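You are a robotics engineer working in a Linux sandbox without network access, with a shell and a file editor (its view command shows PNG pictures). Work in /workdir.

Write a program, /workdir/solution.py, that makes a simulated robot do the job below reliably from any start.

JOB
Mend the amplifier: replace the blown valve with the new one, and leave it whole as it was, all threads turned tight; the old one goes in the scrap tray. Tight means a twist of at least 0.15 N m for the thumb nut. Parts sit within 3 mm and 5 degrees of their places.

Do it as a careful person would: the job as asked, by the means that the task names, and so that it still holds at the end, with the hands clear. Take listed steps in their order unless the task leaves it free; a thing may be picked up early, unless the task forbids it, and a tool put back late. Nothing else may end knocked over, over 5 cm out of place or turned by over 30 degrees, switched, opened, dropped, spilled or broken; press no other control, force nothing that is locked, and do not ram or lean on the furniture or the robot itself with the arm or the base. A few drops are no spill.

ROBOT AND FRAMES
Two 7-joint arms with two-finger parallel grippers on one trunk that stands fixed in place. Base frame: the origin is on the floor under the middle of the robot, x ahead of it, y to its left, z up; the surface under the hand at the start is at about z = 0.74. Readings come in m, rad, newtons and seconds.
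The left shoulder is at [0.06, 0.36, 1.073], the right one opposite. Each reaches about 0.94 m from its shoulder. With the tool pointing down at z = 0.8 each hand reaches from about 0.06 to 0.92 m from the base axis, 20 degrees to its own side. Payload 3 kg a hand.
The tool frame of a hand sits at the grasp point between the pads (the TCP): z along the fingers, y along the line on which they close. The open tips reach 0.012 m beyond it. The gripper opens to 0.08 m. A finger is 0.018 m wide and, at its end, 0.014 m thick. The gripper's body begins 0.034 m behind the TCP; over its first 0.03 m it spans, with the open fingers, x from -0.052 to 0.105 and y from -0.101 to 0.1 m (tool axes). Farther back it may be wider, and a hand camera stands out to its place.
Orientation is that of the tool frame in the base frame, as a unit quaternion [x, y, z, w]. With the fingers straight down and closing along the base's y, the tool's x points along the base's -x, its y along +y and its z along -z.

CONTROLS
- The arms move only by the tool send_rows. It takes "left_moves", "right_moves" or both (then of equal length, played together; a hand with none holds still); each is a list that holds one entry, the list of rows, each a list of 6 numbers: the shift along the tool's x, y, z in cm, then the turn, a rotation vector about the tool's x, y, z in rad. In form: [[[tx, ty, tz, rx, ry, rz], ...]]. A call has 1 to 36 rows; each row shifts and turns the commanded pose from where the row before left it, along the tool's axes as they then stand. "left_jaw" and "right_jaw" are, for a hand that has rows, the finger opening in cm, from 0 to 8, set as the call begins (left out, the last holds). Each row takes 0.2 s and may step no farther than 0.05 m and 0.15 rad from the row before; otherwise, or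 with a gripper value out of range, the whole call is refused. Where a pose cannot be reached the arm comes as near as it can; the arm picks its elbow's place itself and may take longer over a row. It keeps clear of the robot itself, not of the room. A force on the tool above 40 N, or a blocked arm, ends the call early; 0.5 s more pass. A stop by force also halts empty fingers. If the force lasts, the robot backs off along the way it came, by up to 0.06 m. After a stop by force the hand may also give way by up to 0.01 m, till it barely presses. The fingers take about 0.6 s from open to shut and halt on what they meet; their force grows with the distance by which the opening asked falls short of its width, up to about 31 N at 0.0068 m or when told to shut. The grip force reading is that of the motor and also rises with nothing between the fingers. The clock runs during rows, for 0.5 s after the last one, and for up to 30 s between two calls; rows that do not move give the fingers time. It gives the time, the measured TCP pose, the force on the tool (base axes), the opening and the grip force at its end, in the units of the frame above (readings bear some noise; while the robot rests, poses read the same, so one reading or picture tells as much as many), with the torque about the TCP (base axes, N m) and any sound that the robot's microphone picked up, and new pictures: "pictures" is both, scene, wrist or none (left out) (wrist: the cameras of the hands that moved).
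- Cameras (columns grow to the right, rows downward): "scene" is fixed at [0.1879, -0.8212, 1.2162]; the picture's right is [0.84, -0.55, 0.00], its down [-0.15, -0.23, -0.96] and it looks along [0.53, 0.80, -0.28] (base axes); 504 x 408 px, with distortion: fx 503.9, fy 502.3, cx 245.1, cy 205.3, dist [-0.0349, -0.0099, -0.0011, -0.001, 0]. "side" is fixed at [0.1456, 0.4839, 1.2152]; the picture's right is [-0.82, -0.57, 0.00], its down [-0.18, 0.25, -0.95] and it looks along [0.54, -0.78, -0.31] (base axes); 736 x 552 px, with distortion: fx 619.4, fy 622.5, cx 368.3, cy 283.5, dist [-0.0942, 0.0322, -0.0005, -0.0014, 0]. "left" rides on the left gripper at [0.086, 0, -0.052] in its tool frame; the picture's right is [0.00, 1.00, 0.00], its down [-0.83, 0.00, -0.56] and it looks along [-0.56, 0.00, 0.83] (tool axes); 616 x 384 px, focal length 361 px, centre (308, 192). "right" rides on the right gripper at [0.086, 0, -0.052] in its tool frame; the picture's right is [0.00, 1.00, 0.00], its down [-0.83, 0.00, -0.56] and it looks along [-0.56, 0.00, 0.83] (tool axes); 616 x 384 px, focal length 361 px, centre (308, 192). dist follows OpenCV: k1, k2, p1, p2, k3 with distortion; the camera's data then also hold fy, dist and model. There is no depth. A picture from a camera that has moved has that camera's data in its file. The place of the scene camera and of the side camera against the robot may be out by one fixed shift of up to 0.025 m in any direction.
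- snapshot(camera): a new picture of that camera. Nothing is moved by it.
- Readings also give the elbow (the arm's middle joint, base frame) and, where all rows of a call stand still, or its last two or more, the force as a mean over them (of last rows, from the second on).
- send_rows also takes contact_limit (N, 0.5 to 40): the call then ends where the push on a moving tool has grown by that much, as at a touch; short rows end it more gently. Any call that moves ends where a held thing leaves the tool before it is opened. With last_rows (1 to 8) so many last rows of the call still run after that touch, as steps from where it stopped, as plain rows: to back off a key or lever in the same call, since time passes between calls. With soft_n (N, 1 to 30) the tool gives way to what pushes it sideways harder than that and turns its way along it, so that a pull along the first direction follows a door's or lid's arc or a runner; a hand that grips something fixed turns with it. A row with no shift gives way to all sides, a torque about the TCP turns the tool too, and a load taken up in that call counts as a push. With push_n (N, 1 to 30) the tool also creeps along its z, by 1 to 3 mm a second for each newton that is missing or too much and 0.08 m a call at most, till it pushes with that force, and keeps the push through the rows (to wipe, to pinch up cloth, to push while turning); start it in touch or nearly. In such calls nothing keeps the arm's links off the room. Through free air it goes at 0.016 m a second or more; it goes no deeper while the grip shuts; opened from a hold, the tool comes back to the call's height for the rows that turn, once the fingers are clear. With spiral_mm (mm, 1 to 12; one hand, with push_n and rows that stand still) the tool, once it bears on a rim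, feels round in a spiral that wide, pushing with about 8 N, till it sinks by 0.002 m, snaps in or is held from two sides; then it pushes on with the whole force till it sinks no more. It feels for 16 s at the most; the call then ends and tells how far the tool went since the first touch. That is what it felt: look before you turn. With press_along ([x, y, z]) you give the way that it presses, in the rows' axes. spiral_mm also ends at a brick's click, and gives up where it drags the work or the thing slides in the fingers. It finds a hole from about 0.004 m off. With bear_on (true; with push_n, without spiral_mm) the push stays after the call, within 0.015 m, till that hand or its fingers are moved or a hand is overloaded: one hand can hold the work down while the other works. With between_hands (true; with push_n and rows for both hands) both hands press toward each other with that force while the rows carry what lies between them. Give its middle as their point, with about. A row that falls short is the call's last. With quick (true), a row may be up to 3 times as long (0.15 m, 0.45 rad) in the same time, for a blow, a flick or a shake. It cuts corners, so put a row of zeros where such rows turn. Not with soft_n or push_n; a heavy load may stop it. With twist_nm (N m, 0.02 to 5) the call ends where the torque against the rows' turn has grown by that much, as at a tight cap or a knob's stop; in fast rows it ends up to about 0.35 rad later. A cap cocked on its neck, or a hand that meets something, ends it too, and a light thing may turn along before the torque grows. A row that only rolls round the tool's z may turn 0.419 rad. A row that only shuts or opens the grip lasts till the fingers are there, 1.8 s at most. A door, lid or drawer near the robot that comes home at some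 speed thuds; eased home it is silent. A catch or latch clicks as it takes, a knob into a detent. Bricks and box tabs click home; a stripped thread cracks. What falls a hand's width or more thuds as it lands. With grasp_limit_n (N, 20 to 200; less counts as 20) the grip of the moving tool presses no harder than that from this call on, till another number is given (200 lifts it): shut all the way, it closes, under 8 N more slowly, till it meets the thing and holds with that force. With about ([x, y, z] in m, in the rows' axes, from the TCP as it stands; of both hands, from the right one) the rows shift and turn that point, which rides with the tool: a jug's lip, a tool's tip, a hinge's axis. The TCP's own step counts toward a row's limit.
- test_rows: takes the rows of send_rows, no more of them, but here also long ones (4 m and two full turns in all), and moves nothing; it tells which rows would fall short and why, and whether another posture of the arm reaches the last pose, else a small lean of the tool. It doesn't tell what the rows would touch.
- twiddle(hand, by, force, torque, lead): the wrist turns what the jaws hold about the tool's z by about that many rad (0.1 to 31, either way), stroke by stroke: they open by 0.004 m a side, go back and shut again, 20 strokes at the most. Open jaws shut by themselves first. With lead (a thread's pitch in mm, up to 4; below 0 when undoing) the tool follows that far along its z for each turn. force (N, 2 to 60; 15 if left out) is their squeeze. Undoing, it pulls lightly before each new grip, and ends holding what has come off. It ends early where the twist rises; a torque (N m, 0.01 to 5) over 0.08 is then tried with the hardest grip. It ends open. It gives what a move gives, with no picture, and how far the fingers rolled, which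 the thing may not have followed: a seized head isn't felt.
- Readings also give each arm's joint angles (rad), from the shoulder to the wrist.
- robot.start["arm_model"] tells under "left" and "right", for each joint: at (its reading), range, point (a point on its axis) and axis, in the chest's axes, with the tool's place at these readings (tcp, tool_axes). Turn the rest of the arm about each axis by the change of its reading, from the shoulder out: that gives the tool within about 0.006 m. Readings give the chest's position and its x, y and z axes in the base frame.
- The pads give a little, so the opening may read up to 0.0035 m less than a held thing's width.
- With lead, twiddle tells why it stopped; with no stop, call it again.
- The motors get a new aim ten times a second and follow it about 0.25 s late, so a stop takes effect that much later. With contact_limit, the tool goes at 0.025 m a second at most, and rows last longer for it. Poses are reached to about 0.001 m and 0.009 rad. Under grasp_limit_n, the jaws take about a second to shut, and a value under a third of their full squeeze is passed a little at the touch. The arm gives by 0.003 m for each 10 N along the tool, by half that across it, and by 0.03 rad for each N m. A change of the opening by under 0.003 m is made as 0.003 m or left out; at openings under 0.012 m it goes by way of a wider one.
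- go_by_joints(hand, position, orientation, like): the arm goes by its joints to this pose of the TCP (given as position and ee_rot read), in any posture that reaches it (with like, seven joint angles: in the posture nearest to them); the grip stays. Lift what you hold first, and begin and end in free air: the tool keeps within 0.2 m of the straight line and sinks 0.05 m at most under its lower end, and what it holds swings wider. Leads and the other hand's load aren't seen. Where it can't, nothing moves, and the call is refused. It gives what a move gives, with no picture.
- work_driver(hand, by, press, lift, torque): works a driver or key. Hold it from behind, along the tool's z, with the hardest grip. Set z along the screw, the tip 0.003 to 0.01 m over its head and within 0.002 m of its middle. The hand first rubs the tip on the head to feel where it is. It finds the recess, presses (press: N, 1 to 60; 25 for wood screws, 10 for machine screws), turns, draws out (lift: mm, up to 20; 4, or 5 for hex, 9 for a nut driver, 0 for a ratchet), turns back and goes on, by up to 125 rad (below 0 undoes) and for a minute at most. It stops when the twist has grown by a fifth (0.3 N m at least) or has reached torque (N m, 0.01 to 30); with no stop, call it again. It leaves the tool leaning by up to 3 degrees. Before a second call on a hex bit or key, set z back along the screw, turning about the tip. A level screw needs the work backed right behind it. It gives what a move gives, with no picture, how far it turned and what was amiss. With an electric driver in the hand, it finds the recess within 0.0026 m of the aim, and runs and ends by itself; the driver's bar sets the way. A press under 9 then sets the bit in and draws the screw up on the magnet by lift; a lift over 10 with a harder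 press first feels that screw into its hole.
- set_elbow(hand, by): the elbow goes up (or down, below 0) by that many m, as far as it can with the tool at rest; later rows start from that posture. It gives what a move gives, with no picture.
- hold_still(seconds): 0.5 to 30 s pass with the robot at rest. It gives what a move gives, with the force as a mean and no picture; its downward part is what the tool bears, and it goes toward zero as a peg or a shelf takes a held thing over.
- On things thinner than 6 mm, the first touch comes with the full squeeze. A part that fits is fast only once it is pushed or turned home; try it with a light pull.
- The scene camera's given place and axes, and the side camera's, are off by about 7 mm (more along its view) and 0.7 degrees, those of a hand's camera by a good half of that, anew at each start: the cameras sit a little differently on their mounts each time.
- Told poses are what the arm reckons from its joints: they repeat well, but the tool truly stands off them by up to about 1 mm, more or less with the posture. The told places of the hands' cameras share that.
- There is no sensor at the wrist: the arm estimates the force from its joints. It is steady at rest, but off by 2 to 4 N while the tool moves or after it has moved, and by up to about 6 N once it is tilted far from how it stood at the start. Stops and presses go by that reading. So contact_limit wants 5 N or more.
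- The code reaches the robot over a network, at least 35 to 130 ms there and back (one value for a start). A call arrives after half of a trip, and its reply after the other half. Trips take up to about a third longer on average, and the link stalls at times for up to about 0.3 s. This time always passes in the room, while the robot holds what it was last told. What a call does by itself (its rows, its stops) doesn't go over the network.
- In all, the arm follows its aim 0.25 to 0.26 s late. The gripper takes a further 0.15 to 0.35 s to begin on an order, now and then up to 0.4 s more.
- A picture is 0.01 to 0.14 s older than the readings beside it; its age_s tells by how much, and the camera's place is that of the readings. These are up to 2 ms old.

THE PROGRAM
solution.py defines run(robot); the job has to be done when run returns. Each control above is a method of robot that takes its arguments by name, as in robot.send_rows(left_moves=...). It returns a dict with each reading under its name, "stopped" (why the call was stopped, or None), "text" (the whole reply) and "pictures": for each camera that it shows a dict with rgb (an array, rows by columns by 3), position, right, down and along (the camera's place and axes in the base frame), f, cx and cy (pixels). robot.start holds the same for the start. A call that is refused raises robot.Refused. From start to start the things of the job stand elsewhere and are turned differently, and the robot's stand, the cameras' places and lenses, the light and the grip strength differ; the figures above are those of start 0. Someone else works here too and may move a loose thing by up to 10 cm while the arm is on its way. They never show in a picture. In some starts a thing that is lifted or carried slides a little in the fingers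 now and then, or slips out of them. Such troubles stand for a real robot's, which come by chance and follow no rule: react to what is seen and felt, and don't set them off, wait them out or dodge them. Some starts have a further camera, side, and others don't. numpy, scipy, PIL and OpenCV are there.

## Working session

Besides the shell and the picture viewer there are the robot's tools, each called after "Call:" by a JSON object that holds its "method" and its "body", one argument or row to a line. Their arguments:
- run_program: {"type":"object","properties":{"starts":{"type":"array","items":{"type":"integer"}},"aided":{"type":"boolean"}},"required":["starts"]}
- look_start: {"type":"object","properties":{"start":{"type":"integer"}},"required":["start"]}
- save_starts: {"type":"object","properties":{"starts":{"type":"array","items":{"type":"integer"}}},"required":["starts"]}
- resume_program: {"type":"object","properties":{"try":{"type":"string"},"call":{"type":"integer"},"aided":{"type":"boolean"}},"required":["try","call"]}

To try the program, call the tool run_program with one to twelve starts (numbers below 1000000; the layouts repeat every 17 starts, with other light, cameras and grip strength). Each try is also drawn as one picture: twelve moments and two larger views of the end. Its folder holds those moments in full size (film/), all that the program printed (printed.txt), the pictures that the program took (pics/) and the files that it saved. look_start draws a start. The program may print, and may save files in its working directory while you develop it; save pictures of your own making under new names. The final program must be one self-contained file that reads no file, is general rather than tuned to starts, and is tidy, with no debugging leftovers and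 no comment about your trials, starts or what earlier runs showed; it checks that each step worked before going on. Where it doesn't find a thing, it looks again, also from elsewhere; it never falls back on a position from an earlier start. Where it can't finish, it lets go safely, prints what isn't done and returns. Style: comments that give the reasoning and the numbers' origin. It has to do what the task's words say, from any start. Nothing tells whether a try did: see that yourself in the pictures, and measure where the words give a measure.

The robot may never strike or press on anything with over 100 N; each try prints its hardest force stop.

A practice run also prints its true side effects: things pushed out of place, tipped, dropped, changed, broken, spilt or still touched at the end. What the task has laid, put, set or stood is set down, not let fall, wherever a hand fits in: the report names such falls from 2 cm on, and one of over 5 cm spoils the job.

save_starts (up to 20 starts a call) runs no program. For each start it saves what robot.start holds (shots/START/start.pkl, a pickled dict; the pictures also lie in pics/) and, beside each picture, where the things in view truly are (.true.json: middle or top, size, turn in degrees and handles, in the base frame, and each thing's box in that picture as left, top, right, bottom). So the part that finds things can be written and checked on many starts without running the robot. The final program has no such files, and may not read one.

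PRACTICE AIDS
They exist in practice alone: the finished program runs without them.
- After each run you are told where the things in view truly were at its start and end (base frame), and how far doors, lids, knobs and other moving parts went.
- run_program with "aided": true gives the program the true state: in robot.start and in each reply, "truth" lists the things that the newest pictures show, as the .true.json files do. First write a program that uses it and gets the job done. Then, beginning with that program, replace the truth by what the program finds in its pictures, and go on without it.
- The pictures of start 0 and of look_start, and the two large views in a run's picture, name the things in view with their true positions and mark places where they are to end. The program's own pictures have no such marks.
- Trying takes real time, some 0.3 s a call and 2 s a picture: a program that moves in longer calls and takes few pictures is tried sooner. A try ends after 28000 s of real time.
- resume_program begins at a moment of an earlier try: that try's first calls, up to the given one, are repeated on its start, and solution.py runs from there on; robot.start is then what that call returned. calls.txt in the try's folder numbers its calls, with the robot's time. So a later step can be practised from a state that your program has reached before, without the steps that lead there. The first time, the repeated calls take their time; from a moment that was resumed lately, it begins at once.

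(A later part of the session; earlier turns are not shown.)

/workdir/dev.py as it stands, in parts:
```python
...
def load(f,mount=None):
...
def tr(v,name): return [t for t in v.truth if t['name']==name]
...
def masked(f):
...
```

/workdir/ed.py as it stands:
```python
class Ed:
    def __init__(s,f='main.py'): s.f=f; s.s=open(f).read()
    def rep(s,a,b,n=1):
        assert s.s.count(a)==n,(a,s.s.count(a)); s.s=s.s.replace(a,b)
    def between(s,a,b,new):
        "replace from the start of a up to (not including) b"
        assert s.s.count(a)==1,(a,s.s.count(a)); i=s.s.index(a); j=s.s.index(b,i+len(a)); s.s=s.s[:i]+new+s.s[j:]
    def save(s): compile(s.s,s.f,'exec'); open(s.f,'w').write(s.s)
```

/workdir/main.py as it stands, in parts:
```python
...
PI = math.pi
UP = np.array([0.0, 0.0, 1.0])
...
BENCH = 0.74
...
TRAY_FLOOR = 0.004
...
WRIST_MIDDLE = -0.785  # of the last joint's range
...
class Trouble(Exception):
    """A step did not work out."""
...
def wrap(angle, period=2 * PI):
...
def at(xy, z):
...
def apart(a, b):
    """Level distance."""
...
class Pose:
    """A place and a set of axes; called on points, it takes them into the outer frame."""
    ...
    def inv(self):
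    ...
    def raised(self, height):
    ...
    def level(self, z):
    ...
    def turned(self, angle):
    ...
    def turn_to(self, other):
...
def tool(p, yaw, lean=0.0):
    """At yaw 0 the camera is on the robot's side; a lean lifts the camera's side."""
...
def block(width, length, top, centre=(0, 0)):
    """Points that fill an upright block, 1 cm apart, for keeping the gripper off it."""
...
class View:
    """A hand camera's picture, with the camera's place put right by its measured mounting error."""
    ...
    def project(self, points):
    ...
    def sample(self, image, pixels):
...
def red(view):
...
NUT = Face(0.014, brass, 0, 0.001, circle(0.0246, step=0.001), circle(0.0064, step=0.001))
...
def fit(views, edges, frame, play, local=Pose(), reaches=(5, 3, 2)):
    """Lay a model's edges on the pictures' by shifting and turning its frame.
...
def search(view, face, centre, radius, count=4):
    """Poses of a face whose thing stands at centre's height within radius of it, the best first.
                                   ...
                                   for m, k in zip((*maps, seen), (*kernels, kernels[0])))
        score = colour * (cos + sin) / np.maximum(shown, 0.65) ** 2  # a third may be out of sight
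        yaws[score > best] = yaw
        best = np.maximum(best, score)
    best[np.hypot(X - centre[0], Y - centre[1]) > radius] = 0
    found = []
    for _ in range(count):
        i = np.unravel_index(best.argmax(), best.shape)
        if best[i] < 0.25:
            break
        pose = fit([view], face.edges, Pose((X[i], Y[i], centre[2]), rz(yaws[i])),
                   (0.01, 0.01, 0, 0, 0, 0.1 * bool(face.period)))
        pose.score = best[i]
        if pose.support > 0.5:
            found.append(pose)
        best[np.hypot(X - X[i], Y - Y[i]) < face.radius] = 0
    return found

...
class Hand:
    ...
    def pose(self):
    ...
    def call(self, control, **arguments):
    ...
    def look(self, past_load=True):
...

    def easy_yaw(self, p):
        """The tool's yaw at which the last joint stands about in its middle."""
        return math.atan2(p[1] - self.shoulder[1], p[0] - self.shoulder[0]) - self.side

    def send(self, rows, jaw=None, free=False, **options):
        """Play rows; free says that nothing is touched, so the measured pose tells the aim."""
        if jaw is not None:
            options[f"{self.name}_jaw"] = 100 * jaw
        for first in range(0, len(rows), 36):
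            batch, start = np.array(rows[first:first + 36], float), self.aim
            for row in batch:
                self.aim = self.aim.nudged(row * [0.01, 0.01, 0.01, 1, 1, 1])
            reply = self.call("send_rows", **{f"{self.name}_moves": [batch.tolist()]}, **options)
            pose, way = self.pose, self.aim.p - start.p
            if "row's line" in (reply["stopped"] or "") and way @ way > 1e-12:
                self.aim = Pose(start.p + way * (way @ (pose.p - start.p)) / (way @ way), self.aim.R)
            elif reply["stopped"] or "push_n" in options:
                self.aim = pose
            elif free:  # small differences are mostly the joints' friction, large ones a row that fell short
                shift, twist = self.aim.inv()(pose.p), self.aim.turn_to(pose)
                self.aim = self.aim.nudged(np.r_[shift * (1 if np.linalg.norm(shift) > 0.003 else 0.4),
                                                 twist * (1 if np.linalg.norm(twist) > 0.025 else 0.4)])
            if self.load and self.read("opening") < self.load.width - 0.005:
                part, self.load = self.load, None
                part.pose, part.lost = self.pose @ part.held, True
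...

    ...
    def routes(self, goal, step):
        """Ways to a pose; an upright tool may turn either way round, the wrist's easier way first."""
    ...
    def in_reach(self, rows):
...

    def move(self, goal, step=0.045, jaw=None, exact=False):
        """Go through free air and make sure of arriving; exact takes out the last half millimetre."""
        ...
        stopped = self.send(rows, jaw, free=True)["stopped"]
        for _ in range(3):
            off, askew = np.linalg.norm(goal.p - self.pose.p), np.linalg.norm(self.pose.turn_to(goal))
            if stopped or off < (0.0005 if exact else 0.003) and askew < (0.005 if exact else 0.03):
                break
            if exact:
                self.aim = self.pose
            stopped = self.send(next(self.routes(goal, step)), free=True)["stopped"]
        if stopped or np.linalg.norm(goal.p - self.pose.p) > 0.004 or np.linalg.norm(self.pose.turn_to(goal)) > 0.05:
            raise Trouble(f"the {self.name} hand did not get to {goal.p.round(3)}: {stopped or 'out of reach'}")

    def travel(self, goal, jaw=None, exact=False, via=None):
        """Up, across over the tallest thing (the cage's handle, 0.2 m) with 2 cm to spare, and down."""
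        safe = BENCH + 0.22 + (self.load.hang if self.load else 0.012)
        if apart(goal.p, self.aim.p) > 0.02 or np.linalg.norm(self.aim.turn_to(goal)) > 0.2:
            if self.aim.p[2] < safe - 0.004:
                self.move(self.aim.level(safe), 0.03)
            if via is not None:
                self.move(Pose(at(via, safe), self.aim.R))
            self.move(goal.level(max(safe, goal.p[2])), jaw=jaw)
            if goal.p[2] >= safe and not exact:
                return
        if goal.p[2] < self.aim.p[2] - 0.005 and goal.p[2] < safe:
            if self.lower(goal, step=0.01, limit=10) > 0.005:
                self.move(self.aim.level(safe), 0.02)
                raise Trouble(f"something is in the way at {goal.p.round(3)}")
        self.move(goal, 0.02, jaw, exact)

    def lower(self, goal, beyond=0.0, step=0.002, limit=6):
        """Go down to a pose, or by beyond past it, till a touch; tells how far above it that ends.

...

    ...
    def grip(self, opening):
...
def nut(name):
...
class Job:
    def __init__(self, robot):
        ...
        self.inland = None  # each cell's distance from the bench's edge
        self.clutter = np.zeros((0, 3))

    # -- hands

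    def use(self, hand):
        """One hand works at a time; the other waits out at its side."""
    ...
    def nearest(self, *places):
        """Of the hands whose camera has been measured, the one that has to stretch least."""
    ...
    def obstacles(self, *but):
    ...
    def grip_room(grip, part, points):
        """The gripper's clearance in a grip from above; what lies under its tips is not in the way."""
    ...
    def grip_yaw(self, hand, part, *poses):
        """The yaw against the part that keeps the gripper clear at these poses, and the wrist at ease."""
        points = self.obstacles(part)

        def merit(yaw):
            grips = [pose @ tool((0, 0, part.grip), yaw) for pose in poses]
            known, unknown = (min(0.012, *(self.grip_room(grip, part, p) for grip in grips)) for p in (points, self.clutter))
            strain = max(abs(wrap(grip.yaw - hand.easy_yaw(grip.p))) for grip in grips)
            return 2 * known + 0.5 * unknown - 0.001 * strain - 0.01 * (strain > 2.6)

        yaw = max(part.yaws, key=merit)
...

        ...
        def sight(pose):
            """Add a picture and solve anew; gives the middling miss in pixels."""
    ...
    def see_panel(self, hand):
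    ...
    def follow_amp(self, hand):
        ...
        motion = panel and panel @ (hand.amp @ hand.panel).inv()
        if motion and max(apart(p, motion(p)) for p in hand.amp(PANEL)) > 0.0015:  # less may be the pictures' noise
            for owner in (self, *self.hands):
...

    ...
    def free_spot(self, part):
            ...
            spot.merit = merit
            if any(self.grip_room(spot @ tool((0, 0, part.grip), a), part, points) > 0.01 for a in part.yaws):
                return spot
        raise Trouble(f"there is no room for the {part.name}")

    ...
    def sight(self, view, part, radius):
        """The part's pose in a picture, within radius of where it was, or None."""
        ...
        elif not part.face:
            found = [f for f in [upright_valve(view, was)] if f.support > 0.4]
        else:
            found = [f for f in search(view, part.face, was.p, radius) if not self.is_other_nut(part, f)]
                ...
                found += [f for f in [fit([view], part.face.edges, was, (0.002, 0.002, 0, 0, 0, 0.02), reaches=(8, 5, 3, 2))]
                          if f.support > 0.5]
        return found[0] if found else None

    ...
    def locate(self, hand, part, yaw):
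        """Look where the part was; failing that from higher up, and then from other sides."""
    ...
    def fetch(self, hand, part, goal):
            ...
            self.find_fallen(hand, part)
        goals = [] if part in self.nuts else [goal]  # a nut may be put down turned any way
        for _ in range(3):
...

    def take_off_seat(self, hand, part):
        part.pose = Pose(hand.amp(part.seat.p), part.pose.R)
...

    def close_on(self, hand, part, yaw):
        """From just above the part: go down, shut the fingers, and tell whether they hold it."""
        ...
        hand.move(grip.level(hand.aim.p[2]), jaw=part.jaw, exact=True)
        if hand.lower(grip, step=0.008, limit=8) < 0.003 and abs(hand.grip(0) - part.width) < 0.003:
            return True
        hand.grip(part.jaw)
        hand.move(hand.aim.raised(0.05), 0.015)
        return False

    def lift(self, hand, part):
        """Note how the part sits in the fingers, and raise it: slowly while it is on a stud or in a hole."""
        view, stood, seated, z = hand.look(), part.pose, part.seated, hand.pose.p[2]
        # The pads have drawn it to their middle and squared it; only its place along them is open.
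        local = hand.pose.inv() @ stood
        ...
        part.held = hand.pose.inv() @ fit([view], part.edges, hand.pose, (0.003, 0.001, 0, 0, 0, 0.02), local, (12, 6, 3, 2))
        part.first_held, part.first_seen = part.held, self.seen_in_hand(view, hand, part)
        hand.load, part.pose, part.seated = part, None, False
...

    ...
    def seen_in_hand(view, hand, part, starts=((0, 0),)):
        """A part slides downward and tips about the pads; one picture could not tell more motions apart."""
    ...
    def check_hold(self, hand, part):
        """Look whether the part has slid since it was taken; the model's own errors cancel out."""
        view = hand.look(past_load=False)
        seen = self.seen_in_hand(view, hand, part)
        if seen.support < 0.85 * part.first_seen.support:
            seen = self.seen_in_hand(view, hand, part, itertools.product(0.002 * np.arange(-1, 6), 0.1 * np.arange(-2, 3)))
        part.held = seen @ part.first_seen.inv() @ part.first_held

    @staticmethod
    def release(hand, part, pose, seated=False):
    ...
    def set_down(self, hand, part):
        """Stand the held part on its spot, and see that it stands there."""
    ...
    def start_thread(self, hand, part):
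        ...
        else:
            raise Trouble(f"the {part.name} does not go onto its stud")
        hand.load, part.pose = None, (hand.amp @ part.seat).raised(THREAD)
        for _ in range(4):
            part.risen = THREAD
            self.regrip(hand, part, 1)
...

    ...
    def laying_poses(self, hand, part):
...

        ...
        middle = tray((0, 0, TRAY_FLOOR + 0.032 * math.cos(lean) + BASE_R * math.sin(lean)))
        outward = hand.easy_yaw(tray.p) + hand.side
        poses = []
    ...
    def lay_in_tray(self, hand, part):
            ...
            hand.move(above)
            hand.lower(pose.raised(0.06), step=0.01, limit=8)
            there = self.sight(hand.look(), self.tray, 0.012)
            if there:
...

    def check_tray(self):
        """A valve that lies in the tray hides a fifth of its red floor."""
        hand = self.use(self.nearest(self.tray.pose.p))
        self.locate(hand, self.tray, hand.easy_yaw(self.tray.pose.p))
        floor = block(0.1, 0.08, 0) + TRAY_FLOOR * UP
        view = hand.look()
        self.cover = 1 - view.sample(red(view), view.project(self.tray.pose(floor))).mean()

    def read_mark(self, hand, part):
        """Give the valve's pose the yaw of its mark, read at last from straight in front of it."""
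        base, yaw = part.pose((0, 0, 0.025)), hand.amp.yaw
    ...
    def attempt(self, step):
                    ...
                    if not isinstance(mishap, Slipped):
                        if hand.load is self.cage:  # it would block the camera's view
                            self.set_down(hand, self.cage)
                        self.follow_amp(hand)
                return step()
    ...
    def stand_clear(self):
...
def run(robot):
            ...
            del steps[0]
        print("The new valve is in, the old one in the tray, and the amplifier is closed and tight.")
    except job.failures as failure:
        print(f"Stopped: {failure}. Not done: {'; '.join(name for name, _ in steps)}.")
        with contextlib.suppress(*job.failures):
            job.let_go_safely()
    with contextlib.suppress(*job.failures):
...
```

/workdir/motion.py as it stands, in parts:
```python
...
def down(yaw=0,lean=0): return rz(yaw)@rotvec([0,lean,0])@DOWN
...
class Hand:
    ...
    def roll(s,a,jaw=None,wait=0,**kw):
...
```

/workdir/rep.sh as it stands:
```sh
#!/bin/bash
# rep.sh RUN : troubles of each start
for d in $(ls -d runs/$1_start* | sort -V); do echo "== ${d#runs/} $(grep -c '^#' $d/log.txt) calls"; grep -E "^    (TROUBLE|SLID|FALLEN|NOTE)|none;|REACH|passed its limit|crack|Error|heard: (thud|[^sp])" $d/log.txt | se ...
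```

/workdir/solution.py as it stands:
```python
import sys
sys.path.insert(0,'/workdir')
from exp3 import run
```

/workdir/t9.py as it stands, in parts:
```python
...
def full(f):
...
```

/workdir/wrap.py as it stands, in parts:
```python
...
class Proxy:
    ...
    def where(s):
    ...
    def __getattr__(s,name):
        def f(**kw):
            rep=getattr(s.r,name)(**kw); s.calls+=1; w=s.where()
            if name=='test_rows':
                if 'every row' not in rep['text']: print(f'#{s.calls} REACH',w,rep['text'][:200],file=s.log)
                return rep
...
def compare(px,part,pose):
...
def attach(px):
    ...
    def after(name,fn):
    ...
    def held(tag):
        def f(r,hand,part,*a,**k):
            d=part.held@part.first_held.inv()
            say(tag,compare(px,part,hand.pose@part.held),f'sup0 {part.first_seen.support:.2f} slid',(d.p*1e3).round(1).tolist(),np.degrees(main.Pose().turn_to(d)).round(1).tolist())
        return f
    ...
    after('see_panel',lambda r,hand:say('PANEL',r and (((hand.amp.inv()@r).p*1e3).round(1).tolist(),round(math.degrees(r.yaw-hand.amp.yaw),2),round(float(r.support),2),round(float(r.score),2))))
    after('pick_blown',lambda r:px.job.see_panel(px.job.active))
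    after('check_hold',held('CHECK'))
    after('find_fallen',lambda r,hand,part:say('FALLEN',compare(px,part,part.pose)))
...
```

View /workdir/v/o.png

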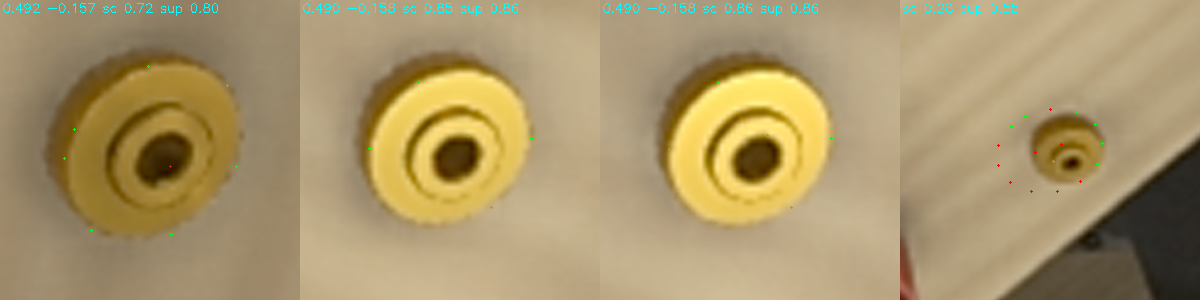

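```bash
cd /workdir && cat > t13.py <<'E'
from t9 import *
from multiprocessing import Pool
import collections
def one(f):
    v=full(f); out=[]
    for name,face,hz in(('thumb nut',NUT,.007),('valve retainer',RETAINER,.004),('valve cage',CAGE,.0745),('scrap tray',TRAY,.0175)):
        for t in tr(v,name):
            c=np.array(t['centre']); px=v.project(c+hz*UP)
            if t['tilt']>5 or not(30<px[0]<586 and 20<px[1]<330) or np.linalg.norm(c-v.camera.p)>0.46 or v.sample(v.usable,px[None])[0]<1 or np.linalg.norm(c-v.tool.p)<0.03: continue
            r=search(v,face,c-hz*UP,0.012,1)
            out.append((name,round(float(r[0].score),2) if r else 0,round(float(r[0].support),2) if r else 0,f))
    return out
fs=[f for f in glob.glob('runs/02[0-2]_*/p*_[lr]*.pkl') if any(k in f for k in('fetch','straddle','watch'))][::2]
with Pool(8) as P: R=sum(P.map(one,fs),[])
for n in sorted({r[0] for r in R}):
    s=np.array([r[1] for r in R if r[0]==n]); print(n,len(s),'zero',(s==0).sum(),np.percentile(s[s>0],[0,1,3,10,50]))
print([r[1:] for r in R if r[0]=='thumb nut' and 0<r[1]<0.5][:12])
E
nproc; python t13.py
```

```text
2
scrap tray 76 zero 3 [0.3  0.47 0.58 0.62 0.8 ]
thumb nut 141 zero 15 [0.47 0.55 0.58 0.63 0.74]
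valve cage 15 zero 1 [0.28 0.31 0.36 0.49 0.61]
valve retainer 79 zero 15 [0.39 0.47 0.51 0.59 0.74]
[(0.47, 0.83, 'runs/022_start4/p063_right_views-watch.pkl')]
```

```bash
cd /workdir && python - <<'E'
from ed import Ed
e=Ed()
e.rep('''        if best[i] < 0.25:
''','''        if best[i] < (0.4 if face is NUT else 0.25):  # large things are often partly hidden
''')
e.between('    def easy_yaw(self, p):','    def send(','''    def bearing(self, p):
        return math.atan2(p[1] - self.shoulder[1], p[0] - self.shoulder[0])

    def easy_yaw(self, p):
        """The tool's yaw at which the last joint stands in its middle."""
        return self.bearing(p) + self.side * WRIST_MIDDLE

''')
e.between('    def move(self, goal, step','        for _ in range(3):\n            off, askew','''    def route(self, goal, step=0.045):
        return next((rows for rows in self.routes(goal, step) if len(rows) < 3 or self.in_reach(rows)), None)

    def swing(self, goal):
        """Go by the joints, into the posture that has the elbow straight up.

        Along rows the elbow drifts till a joint meets its end, and the arm's errors drift with it.
        """
        wrist = WRIST_MIDDLE + self.side * wrap(goal.yaw - self.easy_yaw(goal.p))
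        with contextlib.suppress(self.robot.Refused):  # rows may still get there
            self.call("go_by_joints", hand=self.name, position=goal.p.tolist(),
                      orientation=Rotation.from_matrix(goal.R).as_quat().tolist(),
                      like=[-self.side * self.bearing(goal.p), 0.2, 0, 1.8, 0, 1.5, wrist])
            self.aim = self.pose

    def move(self, goal, step=0.045, jaw=None, exact=False):
        """Go through free air and make sure of arriving; exact takes out the last half millimetre."""
        stopped = self.send(self.route(goal, step) or next(self.routes(goal, step)), jaw, free=True)["stopped"]
''')
e.between('    def travel(self','        if goal.p[2] < self.aim.p[2] - 0.005','''    def travel(self, goal, jaw=None, exact=False, via=None):
        """Up, across over the tallest thing (the cage's handle, 0.2 m) with 2 cm to spare, and down.

        A load goes in straight lines where it can; a way by the joints may sag by 5 cm, so it starts higher.
        """
        safe = BENCH + 0.22 + (self.load.hang if self.load else 0.012)
        if apart(goal.p, self.aim.p) > 0.02 or np.linalg.norm(self.aim.turn_to(goal)) > 0.2:
            high, top = safe + 0.04, goal.level(max(safe, goal.p[2]))
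            self.rise(safe if self.load else high)
            if via is not None:
                self.move(Pose(at(via, safe), self.aim.R))
            if not (self.load and self.route(top)):
                self.rise(high)
                self.swing(goal.level(max(high, goal.p[2])))
            self.move(top, jaw=jaw)
            if goal.p[2] >= safe and not exact:
                return
''')
e.rep('''    def lower(self, goal, beyond''','''    def rise(self, z):
        if self.aim.p[2] < z - 0.004:
            self.move(self.aim.level(z), 0.03)

    def lower(self, goal, beyond''')
e.rep('outward = hand.easy_yaw(tray.p) + hand.side','outward = hand.bearing(tray.p)')
e.rep('''            known, unknown = (min(0.012, *(self.grip_room(grip, part, p) for grip in grips)) for p in (points, self.clutter))
            strain = max(abs(wrap(grip.yaw - hand.easy_yaw(grip.p))) for grip in grips)
            return 2 * known + 0.5 * unknown - 0.001 * strain - 0.01 * (strain > 2.6)
''','''            known, unknown = ([min(0.012, self.grip_room(grip, part, p)) for grip in grips] for p in (points, self.clutter))
            strain = max(abs(wrap(grip.yaw - hand.easy_yaw(grip.p))) for grip in grips)
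            return 2 * (known[0] + min(known)) + 0.5 * min(unknown) - 0.001 * strain - 0.01 * (strain > 2.6)
''')
e.rep('''        """The yaw against the part that keeps the gripper clear at these poses, and the wrist at ease."""''',
'''        """The yaw against the part that keeps the gripper clear at these poses, the first above all, and the wrist at ease."""''')
e.rep('> 0.0015:  # less may be','> 0.002:  # less may be')
# spots
e.rep('''            if any(self.grip_room(spot @ tool((0, 0, part.grip), a), part, points) > 0.01 for a in part.yaws):
                return spot
''','''            free = np.array([self.grip_room(spot @ tool((0, 0, part.grip), a), part, points) > 0.01 for a in part.yaws])
            if any(free & np.roll(free, 3) if part in self.nuts else free):  # a nut is gripped twice, crosswise
                return spot
''')
e.rep('''                          if f.support > 0.5]
        return found[0]''','''                          if f.support > 0.4]
        return found[0]''')
e.between('''        goals = [] if part in self.nuts else [goal]''','    def take_off_seat','''        for _ in range(3):
            goals = [part.pose.turned(PI / 2) if part in self.nuts else goal]  # a nut may go on turned any way
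            self.locate(hand, part, part.pose.yaw + self.grip_yaw(hand, part, part.pose))
            if part is self.spare:
                self.read_mark(hand, part)
            yaw = self.grip_yaw(hand, part, part.pose, part.pose.turned(PI / 2) if part in self.nuts else goal)
            hand.travel(part.pose @ tool((0, 0, part.top + 0.04), yaw), jaw=part.jaw)
            found = self.sight(hand.look(), part, 0.012)
            if found:  # or else it has been moved meanwhile
                part.pose = found
                if self.close_on(hand, part, yaw) and (part not in self.nuts or self.grip_across(hand, part, yaw + PI / 2)):
                    return self.lift(hand, part)
        part.lost = True
        raise Trouble(f"could not pick up the {part.name}")

    def grip_across(self, hand, part, yaw):
        """Take the nut anew from the side: the pads centre it to 0.3 mm, a picture along them only to 1.5 mm."""
        if self.grip_room(part.pose @ tool((0, 0, part.grip), yaw), part, self.obstacles(part)) < 0.004:
            return True
        self.release(hand, part, part.pose)
        hand.travel(part.pose @ tool((0, 0, part.top + 0.04), yaw))
        return self.close_on(hand, part, yaw)

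'''.replace('''            goals = [part.pose.turned(PI / 2) if part in self.nuts else goal]  # a nut may go on turned any way
''',''))
e.rep('''< 0.003 and abs(hand.grip(0) - part.width) < 0.003:
            return True
''','''< 0.003 and abs(hand.grip(0) - part.width) < 0.003:
            part.pose = Pose(hand.pose(hand.pose.inv()(part.pose.p) * [1, 0, 1]), part.pose.R)  # drawn to the pads' middle
            return True
''')
e.between('''        # The pads have drawn it to their middle''','''        part.first_held, part.first_seen =''','''        # One picture cannot tell a shift along the pads from one in height: a nut's height is the less sure.
        play = (0, 0, 0.002, 0, 0, 0) if part in self.nuts else (0.003, 0.001, 0, 0, 0, 0.02)
        part.held = hand.pose.inv() @ fit([view], part.edges, hand.pose, play, hand.pose.inv() @ stood, (12, 6, 3, 2))
''')
e.rep('''        """Look whether the part has slid since it was taken; the model's own errors cancel out."""
        view = hand.look(past_load=False)
''','''        """Look how the part sits by now, and tell whether that is as before; the model's own errors cancel out."""
        view, before = hand.look(past_load=False), part.held
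''')
e.rep('''        part.held = seen @ part.first_seen.inv() @ part.first_held
''','''        part.held = seen @ part.first_seen.inv() @ part.first_held
        return seen.support > 0.5 * part.first_seen.support and np.linalg.norm(part.held.p - before.p) < 0.002
''')
e.rep('''            raise Trouble(f"the {part.name} does not go onto its stud")
''','''            raise Trouble(f"the {part.name} does not go onto its stud")
        if not self.check_hold(hand, part):
            raise Trouble(f"the stud has pushed the {part.name} aside")
''')
e.rep('''            hand.lower(pose.raised(0.06), step=0.01, limit=8)
''','''            hand.lower(pose.raised(0.09), step=0.01, limit=8)
''')
e.between('    def check_tray','    def read_mark','''    def check_tray(self):
        """A valve that lies in the tray hides over a quarter of its red floor."""
        hand = self.use(self.nearest(self.tray.pose.p))
        self.locate(hand, self.tray, hand.easy_yaw(self.tray.pose.p))
        view = hand.look()
        self.cover = 1 - view.sample(red(view), view.project(self.tray.pose(block(0.1, 0.08, 0) + TRAY_FLOOR * UP))).mean()
        if self.cover < 0.12:
            self.doubts.append("the blown valve is not to be seen in the tray")

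''')
e.rep('''        self.clutter = np.zeros((0, 3))
''','''        self.clutter = np.zeros((0, 3))
        self.doubts = []  # what is amiss but does not keep the amplifier from being closed
''')
e.rep('''                        if hand.load is self.cage:  # it would block the camera's view
                            self.set_down(hand, self.cage)
''','''                        if hand.load and hand.load.spot:  # a fresh grip may help, and the view is freed
                            self.set_down(hand, hand.load)
''')
e.rep('''        print("The new valve is in, the old one in the tray, and the amplifier is closed and tight.")
''','''        print("The new valve is in, and the amplifier is closed and tight.")
''')
e.rep('''    with contextlib.suppress(*job.failures):
        job.stand_clear()''','''    for doubt in job.doubts:
        print(f"Not done: {doubt}.")
    with contextlib.suppress(*job.failures):
        job.stand_clear()''')
e.save()
e=Ed('wrap.py')
e.rep("say(tag,compare(px,part,hand.pose@part.held),f'sup0","say(tag,r,compare(px,part,hand.pose@part.held),f'sup0")
e.rep("    after('pick_blown',lambda r:px.job.see_panel(px.job.active))\n","")
e.rep("""            rep=getattr(s.r,name)(**kw); s.calls+=1; w=s.where()""","""            s.calls+=1; w=s.where()
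            try: rep=getattr(s.r,name)(**kw)
            except s.Refused as x: print(f'#{s.calls} REFUSED',w,name,x,kw.get('position'),file=s.log); raise""")
e.save()
E
sed -i 's/none;|REACH|/none;|REFUSED|CHECK False|/' rep.sh
cat > t14.py <<'E'
from t9 import *
import types
f=glob.glob('runs/022_start4/p085*')[0]; v0=masked(f); f=glob.glob('runs/022_start4/p086*')[0]; v=masked(f)
part=nut('n'); part.held=Pose(*v.meta['held']); part.first_held=part.held
hand=types.SimpleNamespace(pose=v0.tool); part.first_seen=Job.seen_in_hand(v0,hand,part); print(part.first_seen.support)
job=types.SimpleNamespace(seen_in_hand=Job.seen_in_hand)
for i in range(10):
    p=dict(v.meta); p['rgb']=cv2.imread(f'runs/024_start4/d{i}.png')[:,:,::-1]; w=View(p,p['mount']); w.usable=v.usable
    hand=types.SimpleNamespace(pose=v.tool,look=lambda **k:w); part.held=part.first_held
    print(i,Job.check_hold(job,hand,part),(part.held.p-part.first_held.p)*1e3,Job.seen_in_hand(w,hand,part).support)
E
python t14.py; printf "import sys\nsys.path.insert(0,'/workdir')\nfrom wrap import run\n" > solution.py
```

```text
0.6846051
0 True [ 0.02  0.18 -0.2 ] 0.7554319
1 True [ 0.02  0.18 -0.21] 0.75926685
2 True [ 0.03  0.18 -0.2 ] 0.75977916
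3 True [ 0.03  0.18 -0.2 ] 0.7622439
4 True [ 0.03  0.18 -0.2 ] 0.7615423
5 True [ 0.03  0.18 -0.2 ] 0.7605324
6 True [ 0.03  0.18 -0.2 ] 0.7606821
7 False [0.21 0.43 3.99] 0.35401211754750395
8 False [ 2.82 -0.64  6.25] 0.3615214440130418
9 False [ 2.85 -0.81  6.24] 0.40635545792118194
```

Call:
{"method": "run_program", "body": {
  "starts": [1,3,4,13,14,5,8,9,10,11,12,15],
  "aided": true
}}

```text
start 1: the program ran to its end; ended at 1459 s after 961 calls; force stops 0; side effects: none; picture: runs/026_start1/film.png
truly, at the start (base frame, m): valve retainer middle [0.656, 0.005, 0.884], turned -90.0 degrees; valve cage middle [0.656, 0.005, 0.864], turned -90.0 degrees; valve middle [0.656, 0.05, 0.837], turned -90.0 degrees; valve middle [0.544, -0.095, 0.794], turned -90.0 degrees; thumb nut middle [0.656, 0.005, 0.895], turned -90.0 degrees; thumb nut middle [0.656, 0.106, 0.922], turned -90.0 degrees; thumb nut middle [0.656, -0.096, 0.922], turned -90.0 degrees; blown valve middle [0.656, -0.04, 0.837], turned -90.0 degrees; scrap top [0.511, 0.093, 0.744], turned -105.0 degrees; diffuser block middle [0.693, -0.28, 0.793], turned -95.0 degrees; diffuser block middle [0.617, -0.283, 0.781], turned -91.0 degrees; diffuser block middle [0.541, -0.283, 0.781], turned -96.0 degrees; diffuser block middle [0.769, -0.28, 0.793], turned -92.0 degrees; red plug middle [0.554, 0.406, 0.746], turned 90.0 degrees; diffuser block middle [0.538, -0.36, 0.769], turned -87.0 degrees
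truly, at the end (base frame, m): valve retainer middle [0.656, 0.005, 0.884], turned -90.0 degrees; valve cage middle [0.656, 0.004, 0.864], turned -91.0 degrees; valve middle [0.656, 0.05, 0.837], turned -90.0 degrees; valve middle [0.656, -0.04, 0.837], turned -90.0 degrees; thumb nut middle [0.656, 0.005, 0.895], turned -55.0 degrees; thumb nut middle [0.656, 0.106, 0.922], turned 14.0 degrees; thumb nut middle [0.656, -0.096, 0.922], turned 0.0 degrees; blown valve middle [0.503, 0.09, 0.76], turned 108.0 degrees; scrap top [0.511, 0.093, 0.744], turned -105.0 degrees; diffuser block middle [0.465, -0.51, 0.757], turned -85.0 degrees
The new valve is in, and the amplifier is closed and tight.

start 3: the program ran to its end; ended at 1548 s after 992 calls; force stops 0; side effects: none; picture: runs/026_start3/film.png
truly, at the start (base frame, m): valve retainer middle [0.756, -0.145, 0.884], turned -90.0 degrees; valve cage middle [0.756, -0.145, 0.864], turned -90.0 degrees; valve middle [0.756, -0.1, 0.837], turned -90.0 degrees; valve middle [0.611, -0.35, 0.794], turned -82.0 degrees; thumb nut middle [0.756, -0.145, 0.895], turned -90.0 degrees; thumb nut middle [0.756, -0.044, 0.922], turned -90.0 degrees; thumb nut middle [0.756, -0.246, 0.922], turned -90.0 degrees; blown valve middle [0.756, -0.19, 0.837], turned -90.0 degrees; scrap top [0.621, -0.216, 0.744], turned -20.0 degrees; red plug middle [0.654, 0.256, 0.746], turned 90.0 degrees; red plug middle [0.654, 0.294, 0.746], turned 90.0 degrees; diffuser block middle [0.641, -0.433, 0.781], turned -96.0 degrees; valve holder middle [0.611, -0.35, 0.751], turned -82.0 degrees; red patch lead middle [0.753, 0.275, 0.743]; diffuser block middle [0.565, -0.435, 0.757], turned -90.0 degrees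; orange plug middle [0.654, 0.328, 0.746], turned 90.0 degrees
truly, at the end (base frame, m): valve retainer middle [0.756, -0.145, 0.884], turned -90.0 degrees; valve cage middle [0.755, -0.145, 0.864], turned -89.0 degrees; valve middle [0.755, -0.1, 0.837], turned -90.0 degrees; valve middle [0.755, -0.19, 0.837], turned -89.0 degrees; thumb nut middle [0.755, -0.145, 0.895], turned -58.0 degrees; thumb nut middle [0.755, -0.044, 0.922], turned -64.0 degrees; thumb nut middle [0.755, -0.246, 0.922], turned 33.0 degrees; blown valve middle [0.611, -0.23, 0.76], turned -100.0 degrees; scrap top [0.62, -0.216, 0.744], turned -20.0 degrees
The new valve is in, and the amplifier is closed and tight.

start 4: the program ran to its end; ended at 1492 s after 1059 calls; force stops 0; side effects: none; picture: runs/026_start4/film.png
truly, at the start (base frame, m): valve retainer middle [0.706, -0.195, 0.884], turned -90.0 degrees; valve cage middle [0.706, -0.195, 0.864], turned -90.0 degrees; valve middle [0.706, -0.15, 0.837], turned -90.0 degrees; valve middle [0.589, -0.272, 0.794], turned -118.0 degrees; thumb nut middle [0.706, -0.195, 0.895], turned -90.0 degrees; thumb nut middle [0.706, -0.094, 0.922], turned -90.0 degrees; thumb nut middle [0.706, -0.296, 0.922], turned -90.0 degrees; blown valve middle [0.706, -0.24, 0.837], turned -90.0 degrees; scrap top [0.57, -0.048, 0.744], turned -100.0 degrees; diffuser block middle [0.591, -0.483, 0.781], turned -96.0 degrees
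truly, at the end (base frame, m): valve retainer middle [0.52, -0.181, 0.744], turned -90.0 degrees; valve cage middle [0.431, 0.23, 0.814], turned -135.0 degrees; valve middle [0.706, -0.15, 0.837], turned -90.0 degrees; valve middle [0.589, -0.272, 0.794], turned -118.0 degrees; thumb nut middle [0.52, 0.09, 0.747], turned 46.0 degrees; thumb nut middle [0.59, 0.09, 0.747], turned 45.0 degrees; thumb nut middle [0.52, -0.34, 0.747], turned 163.0 degrees; blown valve middle [0.556, -0.052, 0.76], turned 112.0 degrees; scrap top [0.57, -0.048, 0.744], turned -100.0 degrees
Stopped: could not pick up the new valve. Not done: fit the new valve; put the retainer back; do up the retainer's nut; put the cage back; do up the right cage nut; do up the left cage nut.

start 13: the program ran to its end; ended at 1813 s after 1104 calls; force stops 0; side effects: none; picture: runs/026_start13/film.png
truly, at the start (base frame, m): valve retainer middle [0.706, 0.055, 0.884], turned -90.0 degrees; valve cage middle [0.706, 0.055, 0.864], turned -90.0 degrees; valve middle [0.706, 0.1, 0.837], turned -90.0 degrees; valve middle [0.659, -0.148, 0.794], turned -98.0 degrees; thumb nut middle [0.706, 0.055, 0.895], turned -90.0 degrees; thumb nut middle [0.706, 0.156, 0.922], turned -90.0 degrees; thumb nut middle [0.706, -0.046, 0.922], turned -90.0 degrees; blown valve middle [0.706, 0.01, 0.837], turned -90.0 degrees; scrap top [0.557, 0.006, 0.744], turned 140.0 degrees; diffuser block middle [0.591, -0.233, 0.781], turned -96.0 degrees; diffuser block middle [0.667, -0.233, 0.781], turned -91.0 degrees; diffuser block middle [0.743, -0.23, 0.793], turned -95.0 degrees; diffuser block middle [0.588, -0.31, 0.769], turned -87.0 degrees; diffuser block middle [0.515,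 -0.235, 0.757], turned -90.0 degrees; diffuser block middle [0.515, -0.31, 0.757], turned -84.0 degrees; valve holder middle [0.659, -0.148, 0.751], turned -98.0 degrees
truly, at the end (base frame, m): valve retainer middle [0.706, 0.055, 0.884], turned -90.0 degrees; valve cage middle [0.706, 0.055, 0.864], turned -90.0 degrees; valve middle [0.705, 0.1, 0.837], turned -90.0 degrees; valve middle [0.705, 0.01, 0.837], turned -90.0 degrees; thumb nut middle [0.705, 0.055, 0.895], turned -74.0 degrees; thumb nut middle [0.705, 0.156, 0.922], turned -16.0 degrees; thumb nut middle [0.705, -0.046, 0.922], turned -63.0 degrees; blown valve middle [0.552, 0.002, 0.76], turned 110.0 degrees; scrap top [0.557, 0.006, 0.744], turned 140.0 degrees
The new valve is in, and the amplifier is closed and tight.

start 14: the program ran to its end; ended at 643 s after 421 calls; force stops 0; side effects: none; picture: runs/026_start14/film.png
truly, at the start (base frame, m): valve retainer middle [0.656, -0.095, 0.884], turned -90.0 degrees; valve cage middle [0.656, -0.095, 0.864], turned -90.0 degrees; valve middle [0.656, -0.05, 0.837], turned -90.0 degrees; valve middle [0.651, -0.294, 0.794], turned -52.0 degrees; thumb nut middle [0.656, -0.095, 0.895], turned -90.0 degrees; thumb nut middle [0.656, 0.006, 0.922], turned -90.0 degrees; thumb nut middle [0.656, -0.196, 0.922], turned -90.0 degrees; blown valve middle [0.656, -0.14, 0.837], turned -90.0 degrees; scrap top [0.507, 0.02, 0.744], turned -76.0 degrees; diffuser block middle [0.541, -0.383, 0.781], turned -96.0 degrees; diffuser block middle [0.465, -0.385, 0.757], turned -90.0 degrees; diffuser block middle [0.617, -0.383, 0.781], turned -91.0 degrees; diffuser block middle [0.538, -0.46, 0.769], turned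 -87.0 degrees; diffuser block middle [0.465, -0.46, 0.757], turned -84.0 degrees; diffuser block middle [0.693, -0.38, 0.793], turned -95.0 degrees; valve holder middle [0.651, -0.294, 0.751], turned -52.0 degrees
truly, at the end (base frame, m): valve retainer middle [0.656, -0.095, 0.884], turned -90.0 degrees; valve cage middle [0.429, 0.242, 0.814], turned 0.0 degrees; valve middle [0.656, -0.05, 0.837], turned -90.0 degrees; valve middle [0.651, -0.294, 0.794], turned -52.0 degrees; thumb nut middle [0.311, 0.359, 0.747], turned 76.0 degrees; thumb nut middle [0.661, 0.191, 0.747], turned 53.0 degrees; thumb nut middle [0.48, -0.249, 0.747], turned 13.0 degrees; blown valve middle [0.656, -0.14, 0.837], turned -90.0 degrees; scrap top [0.507, 0.02, 0.744], turned -76.0 degrees; diffuser block middle [0.465, -0.61, 0.757], turned -85.0 degrees; diffuser block middle [0.538, -0.61, 0.769], turned -94.0 degrees
Stopped: something is in the way at [0.31  0.36  0.784]. Not done: take off the retainer's nut; take off the retainer; tell which valve is blown; lay the blown valve in the tray; see that it lies there; fit the new valve; put the retainer back; do up the retainer's nut; put the cage back; do up the right cage nut; do up the left cage nut.

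start 5: the program ran to its end; ended at 1839 s after 1117 calls; force stops 1, the hardest at 40 N; side effects: none; picture: runs/026_start5/film.png
truly, at the start (base frame, m): valve retainer middle [0.656, 0.005, 0.884], turned -90.0 degrees; valve cage middle [0.656, 0.005, 0.864], turned -90.0 degrees; valve middle [0.656, 0.05, 0.837], turned -90.0 degrees; valve middle [0.631, -0.196, 0.794], turned -113.0 degrees; thumb nut middle [0.656, 0.005, 0.895], turned -90.0 degrees; thumb nut middle [0.656, 0.106, 0.922], turned -90.0 degrees; thumb nut middle [0.656, -0.096, 0.922], turned -90.0 degrees; blown valve middle [0.656, -0.04, 0.837], turned -90.0 degrees; scrap top [0.497, 0.06, 0.744], turned -94.0 degrees; diffuser block middle [0.541, -0.283, 0.781], turned -96.0 degrees; diffuser block middle [0.617, -0.283, 0.781], turned -91.0 degrees; diffuser block middle [0.693, -0.28, 0.793], turned -95.0 degrees; diffuser block middle [0.538, -0.36, 0.769], turned -87.0 degrees; diffuser block middle [0.465, -0.285, 0.757], turned -90.0 degrees; diffuser block middle [0.465, -0.36, 0.757], turned -84.0 degrees; diffuser block middle [0.538, -0.435, 0.757], turned -95.0 degrees
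truly, at the end (base frame, m): valve retainer middle [0.656, 0.006, 0.884], turned -90.0 degrees; valve cage middle [0.656, 0.004, 0.864], turned -91.0 degrees; valve middle [0.656, 0.05, 0.837], turned -90.0 degrees; valve middle [0.656, -0.04, 0.837], turned -90.0 degrees; thumb nut middle [0.656, 0.005, 0.895], turned -80.0 degrees; thumb nut middle [0.656, 0.106, 0.922], turned -53.0 degrees; thumb nut middle [0.656, -0.096, 0.922], turned -71.0 degrees; blown valve middle [0.491, 0.056, 0.76], turned 118.0 degrees; scrap top [0.497, 0.06, 0.744], turned -94.0 degrees; diffuser block middle [0.465, -0.51, 0.757], turned -85.0 degrees
The new valve is in, and the amplifier is closed and tight.

start 8: the program ran to its end; ended at 1367 s after 889 calls; force stops 0; side effects: none; picture: runs/026_start8/film.png
truly, at the start (base frame, m): valve retainer middle [0.706, -0.195, 0.884], turned -90.0 degrees; valve cage middle [0.706, -0.195, 0.864], turned -90.0 degrees; valve middle [0.706, -0.15, 0.837], turned -90.0 degrees; valve middle [0.521, -0.322, 0.794], turned -67.0 degrees; thumb nut middle [0.706, -0.195, 0.895], turned -90.0 degrees; thumb nut middle [0.706, -0.094, 0.922], turned -90.0 degrees; thumb nut middle [0.706, -0.296, 0.922], turned -90.0 degrees; blown valve middle [0.706, -0.24, 0.837], turned -90.0 degrees; scrap top [0.549, -0.118, 0.744], turned -73.0 degrees; diffuser block middle [0.591, -0.483, 0.781], turned -96.0 degrees; diffuser block middle [0.515, -0.485, 0.757], turned -90.0 degrees; diffuser block middle [0.515, -0.56, 0.757], turned -84.0 degrees; valve holder middle [0.521, -0.322, 0.751], turned -67.0 degrees; diffuser block middle [0.588, -0.56, 0.769], turned -87.0 degrees; red plug middle [0.604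, 0.206, 0.746], turned 90.0 degrees; red patch lead middle [0.703, 0.225, 0.743]
truly, at the end (base frame, m): valve retainer middle [0.705, -0.195, 0.884], turned -90.0 degrees; valve cage middle [0.705, -0.195, 0.864], turned -89.0 degrees; valve middle [0.705, -0.15, 0.837], turned -90.0 degrees; valve middle [0.705, -0.24, 0.837], turned -90.0 degrees; thumb nut middle [0.705, -0.195, 0.895], turned -64.0 degrees; thumb nut middle [0.705, -0.094, 0.922], turned -89.0 degrees; thumb nut middle [0.706, -0.296, 0.922], turned 128.0 degrees; blown valve middle [0.541, -0.122, 0.76], turned 109.0 degrees; scrap top [0.549, -0.118, 0.744], turned -73.0 degrees
The new valve is in, and the amplifier is closed and tight.

start 9: the program ran to its end; ended at 2219 s after 1417 calls; force stops 0; side effects: none; picture: runs/026_start9/film.png
truly, at the start (base frame, m): valve retainer middle [0.756, -0.195, 0.884], turned -90.0 degrees; valve cage middle [0.756, -0.195, 0.864], turned -90.0 degrees; valve middle [0.756, -0.15, 0.837], turned -90.0 degrees; valve middle [0.633, -0.397, 0.794], turned -98.0 degrees; thumb nut middle [0.756, -0.195, 0.895], turned -90.0 degrees; thumb nut middle [0.756, -0.094, 0.922], turned -90.0 degrees; thumb nut middle [0.756, -0.296, 0.922], turned -90.0 degrees; blown valve middle [0.756, -0.24, 0.837], turned -90.0 degrees; scrap top [0.616, -0.069, 0.744], turned -91.0 degrees; diffuser block middle [0.565, -0.485, 0.757], turned -90.0 degrees; diffuser block middle [0.641, -0.483, 0.781], turned -96.0 degrees; valve holder middle [0.633, -0.397, 0.751], turned -98.0 degrees; red plug middle [0.654, 0.206, 0.746], turned 90.0 degrees; red plug middle [0.654, 0.244, 0.746], turned 90.0 degrees; orange plug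 middle [0.654, 0.278, 0.746], turned 90.0 degrees; diffuser block middle [0.565, -0.56, 0.757], turned -84.0 degrees
truly, at the end (base frame, m): valve retainer middle [0.755, -0.195, 0.884], turned -90.0 degrees; valve cage middle [0.755, -0.195, 0.864], turned -90.0 degrees; valve middle [0.755, -0.15, 0.837], turned -90.0 degrees; valve middle [0.755, -0.24, 0.837], turned -90.0 degrees; thumb nut middle [0.755, -0.095, 0.922], turned -73.0 degrees; thumb nut middle [0.755, -0.195, 0.895], turned 15.0 degrees; thumb nut middle [0.755, -0.296, 0.922], turned 3.0 degrees; blown valve middle [0.597, -0.063, 0.76], turned 135.0 degrees; scrap top [0.616, -0.069, 0.744], turned -91.0 degrees
Stopped: the left cage nut does not get tight. Not done: do up the left cage nut.

start 10: the program ran to its end; ended at 1688 s after 1100 calls; force stops 0; side effects: none; picture: runs/026_start10/film.png
truly, at the start (base frame, m): valve retainer middle [0.656, 0.005, 0.884], turned -90.0 degrees; valve cage middle [0.656, 0.005, 0.864], turned -90.0 degrees; valve middle [0.656, 0.05, 0.837], turned -90.0 degrees; valve middle [0.534, -0.173, 0.794], turned -89.0 degrees; thumb nut middle [0.656, 0.005, 0.895], turned -90.0 degrees; thumb nut middle [0.656, 0.106, 0.922], turned -90.0 degrees; thumb nut middle [0.656, -0.096, 0.922], turned -90.0 degrees; blown valve middle [0.656, -0.04, 0.837], turned -90.0 degrees; scrap top [0.502, -0.033, 0.744], turned -168.0 degrees; diffuser block middle [0.541, -0.283, 0.781], turned -96.0 degrees; diffuser block middle [0.617, -0.283, 0.781], turned -91.0 degrees; diffuser block middle [0.538, -0.36, 0.769], turned -87.0 degrees; diffuser block middle [0.693, -0.28, 0.793], turned -95.0 degrees; diffuser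 block middle [0.465, -0.285, 0.757], turned -90.0 degrees; diffuser block middle [0.465, -0.36, 0.757], turned -84.0 degrees; valve holder middle [0.534, -0.173, 0.751], turned -89.0 degrees
truly, at the end (base frame, m): valve retainer middle [0.656, 0.006, 0.884], turned -90.0 degrees; valve cage middle [0.656, 0.005, 0.864], turned -90.0 degrees; valve middle [0.656, 0.05, 0.837], turned -90.0 degrees; valve middle [0.656, -0.04, 0.837], turned -89.0 degrees; thumb nut middle [0.656, 0.005, 0.895], turned 62.0 degrees; thumb nut middle [0.42, 0.34, 0.747], turned 44.0 degrees; thumb nut middle [0.432, 0.128, 0.747], turned -148.0 degrees; blown valve middle [0.506, -0.032, 0.76], turned 104.0 degrees; scrap top [0.505, -0.032, 0.744], turned -168.0 degrees; diffuser block middle [0.465, -0.51, 0.757], turned -85.0 degrees
Stopped: could not pick up the right cage nut. Not done: do up the right cage nut; do up the left cage nut.

start 11: the program ran to its end; ended at 1767 s after 1188 calls; force stops 0; side effects: none; picture: runs/026_start11/film.png
truly, at the start (base frame, m): valve retainer middle [0.656, -0.195, 0.884], turned -90.0 degrees; valve cage middle [0.656, -0.195, 0.864], turned -90.0 degrees; valve middle [0.656, -0.15, 0.837], turned -90.0 degrees; valve middle [0.494, -0.334, 0.794], turned -93.0 degrees; thumb nut middle [0.656, -0.195, 0.895], turned -90.0 degrees; thumb nut middle [0.656, -0.094, 0.922], turned -90.0 degrees; thumb nut middle [0.656, -0.296, 0.922], turned -90.0 degrees; blown valve middle [0.656, -0.24, 0.837], turned -90.0 degrees; scrap top [0.498, -0.041, 0.744], turned -82.0 degrees; diffuser block middle [0.541, -0.483, 0.781], turned -96.0 degrees; red patch lead middle [0.653, 0.225, 0.743];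 diffuser block middle [0.617, -0.483, 0.781], turned -91.0 degrees; diffuser block middle [0.693, -0.48, 0.793], turned -95.0 degrees; red plug middle [0.554, 0.206, 0.746], turned 90.0 degrees; red plug middle [0.554, 0.244, 0.746], turned 90.0 degrees; valve holder middle [0.494, -0.334, 0.751], turned -93.0 degrees
truly, at the end (base frame, m): valve retainer middle [0.656, -0.196, 0.884], turned -90.0 degrees; valve cage middle [0.656, -0.195, 0.864], turned -90.0 degrees; valve middle [0.656, -0.15, 0.837], turned -90.0 degrees; valve middle [0.656, -0.24, 0.837], turned -90.0 degrees; thumb nut middle [0.656, -0.195, 0.895], turned -5.0 degrees; thumb nut middle [0.656, -0.094, 0.922], turned -36.0 degrees; thumb nut middle [0.656, -0.296, 0.922], turned -59.0 degrees; blown valve middle [0.496, -0.041, 0.76], turned 117.0 degrees; scrap top [0.498, -0.041, 0.744], turned -82.0 degrees; diffuser block middle [0.465, -0.56, 0.757], turned -84.0 degrees; diffuser block middle [0.465, -0.71, 0.757], turned -85.0 degrees; diffuser block middle [0.465, -0.485, 0.757], turned -90.0 degrees
The new valve is in, and the amplifier is closed and tight.

start 12: the program ran to its end; ended at 1455 s after 931 calls; force stops 0; side effects: none; picture: runs/026_start12/film.png
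truly, at the start (base frame, m): valve retainer middle [0.656, 0.005, 0.884], turned -90.0 degrees; valve cage middle [0.656, 0.005, 0.864], turned -90.0 degrees; valve middle [0.656, 0.05, 0.837], turned -90.0 degrees; valve middle [0.478, -0.138, 0.794], turned -81.0 degrees; thumb nut middle [0.656, 0.005, 0.895], turned -90.0 degrees; thumb nut middle [0.656, 0.106, 0.922], turned -90.0 degrees; thumb nut middle [0.656, -0.096, 0.922], turned -90.0 degrees; blown valve middle [0.656, -0.04, 0.837], turned -90.0 degrees; scrap top [0.517, 0.069, 0.744], turned -112.0 degrees; diffuser block middle [0.617, -0.283, 0.781], turned -91.0 degrees; diffuser block middle [0.541, -0.283, 0.781], turned -96.0 degrees; diffuser block middle [0.693, -0.28, 0.793], turned -95.0 degrees; diffuser block middle [0.769, -0.28, 0.793], turned -92.0 degrees; diffuser block middle [0.538, -0.36, 0.769], turned -87.0 degrees; diffuser block middle [0.465, -0.285, 0.757], turned -90.0 degrees; valve holder middle [0.478, -0.138, 0.751], turned -81.0 degrees
truly, at the end (base frame, m): valve retainer middle [0.656, 0.005, 0.884], turned -90.0 degrees; valve cage middle [0.655, 0.004, 0.864], turned -90.0 degrees; valve middle [0.656, 0.05, 0.837], turned -90.0 degrees; valve middle [0.655, -0.04, 0.837], turned -89.0 degrees; thumb nut middle [0.656, 0.005, 0.895], turned -78.0 degrees; thumb nut middle [0.656, 0.106, 0.922], turned 78.0 degrees; thumb nut middle [0.655, -0.096, 0.922], turned 4.0 degrees; blown valve middle [0.512, 0.064, 0.76], turned 100.0 degrees; scrap top [0.517, 0.069, 0.744], turned -112.0 degrees; diffuser block middle [0.465, -0.51, 0.757], turned -85.0 degrees
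The new valve is in, and the amplifier is closed and tight.

start 15: the program ran to its end; ended at 1401 s after 908 calls; force stops 0; side effects: none; picture: runs/026_start15/film.png
truly, at the start (base frame, m): valve retainer middle [0.706, 0.055, 0.884], turned -90.0 degrees; valve cage middle [0.706, 0.055, 0.864], turned -90.0 degrees; valve middle [0.706, 0.1, 0.837], turned -90.0 degrees; valve middle [0.575, -0.054, 0.794], turned -87.0 degrees; thumb nut middle [0.706, 0.055, 0.895], turned -90.0 degrees; thumb nut middle [0.706, 0.156, 0.922], turned -90.0 degrees; thumb nut middle [0.706, -0.046, 0.922], turned -90.0 degrees; blown valve middle [0.706, 0.01, 0.837], turned -90.0 degrees; scrap top [0.553, 0.164, 0.744], turned -70.0 degrees; scrap tray middle [0.553, 0.164, 0.757], turned -70.0 degrees; diffuser block middle [0.591, -0.233, 0.781], turned -96.0 degrees; diffuser block middle [0.667, -0.233, 0.781], turned -91.0 degrees; diffuser block middle [0.743, -0.23, 0.793], turned -95.0 degrees; diffuser block middle [0.588, -0.31, 0.769], turned -87.0 degrees
truly, at the end (base frame, m): valve retainer middle [0.706, 0.056, 0.884], turned -90.0 degrees; valve cage middle [0.705, 0.054, 0.864], turned -90.0 degrees; valve middle [0.705, 0.1, 0.837], turned -90.0 degrees; valve middle [0.705, 0.01, 0.837], turned -91.0 degrees; thumb nut middle [0.705, 0.055, 0.895], turned -56.0 degrees; thumb nut middle [0.705, 0.156, 0.922], turned -54.0 degrees; thumb nut middle [0.705, -0.046, 0.922], turned -9.0 degrees; blown valve middle [0.551, 0.158, 0.76], turned 139.0 degrees; scrap top [0.553, 0.164, 0.744], turned -70.0 degrees
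The new valve is in, and the amplifier is closed and tight.
```

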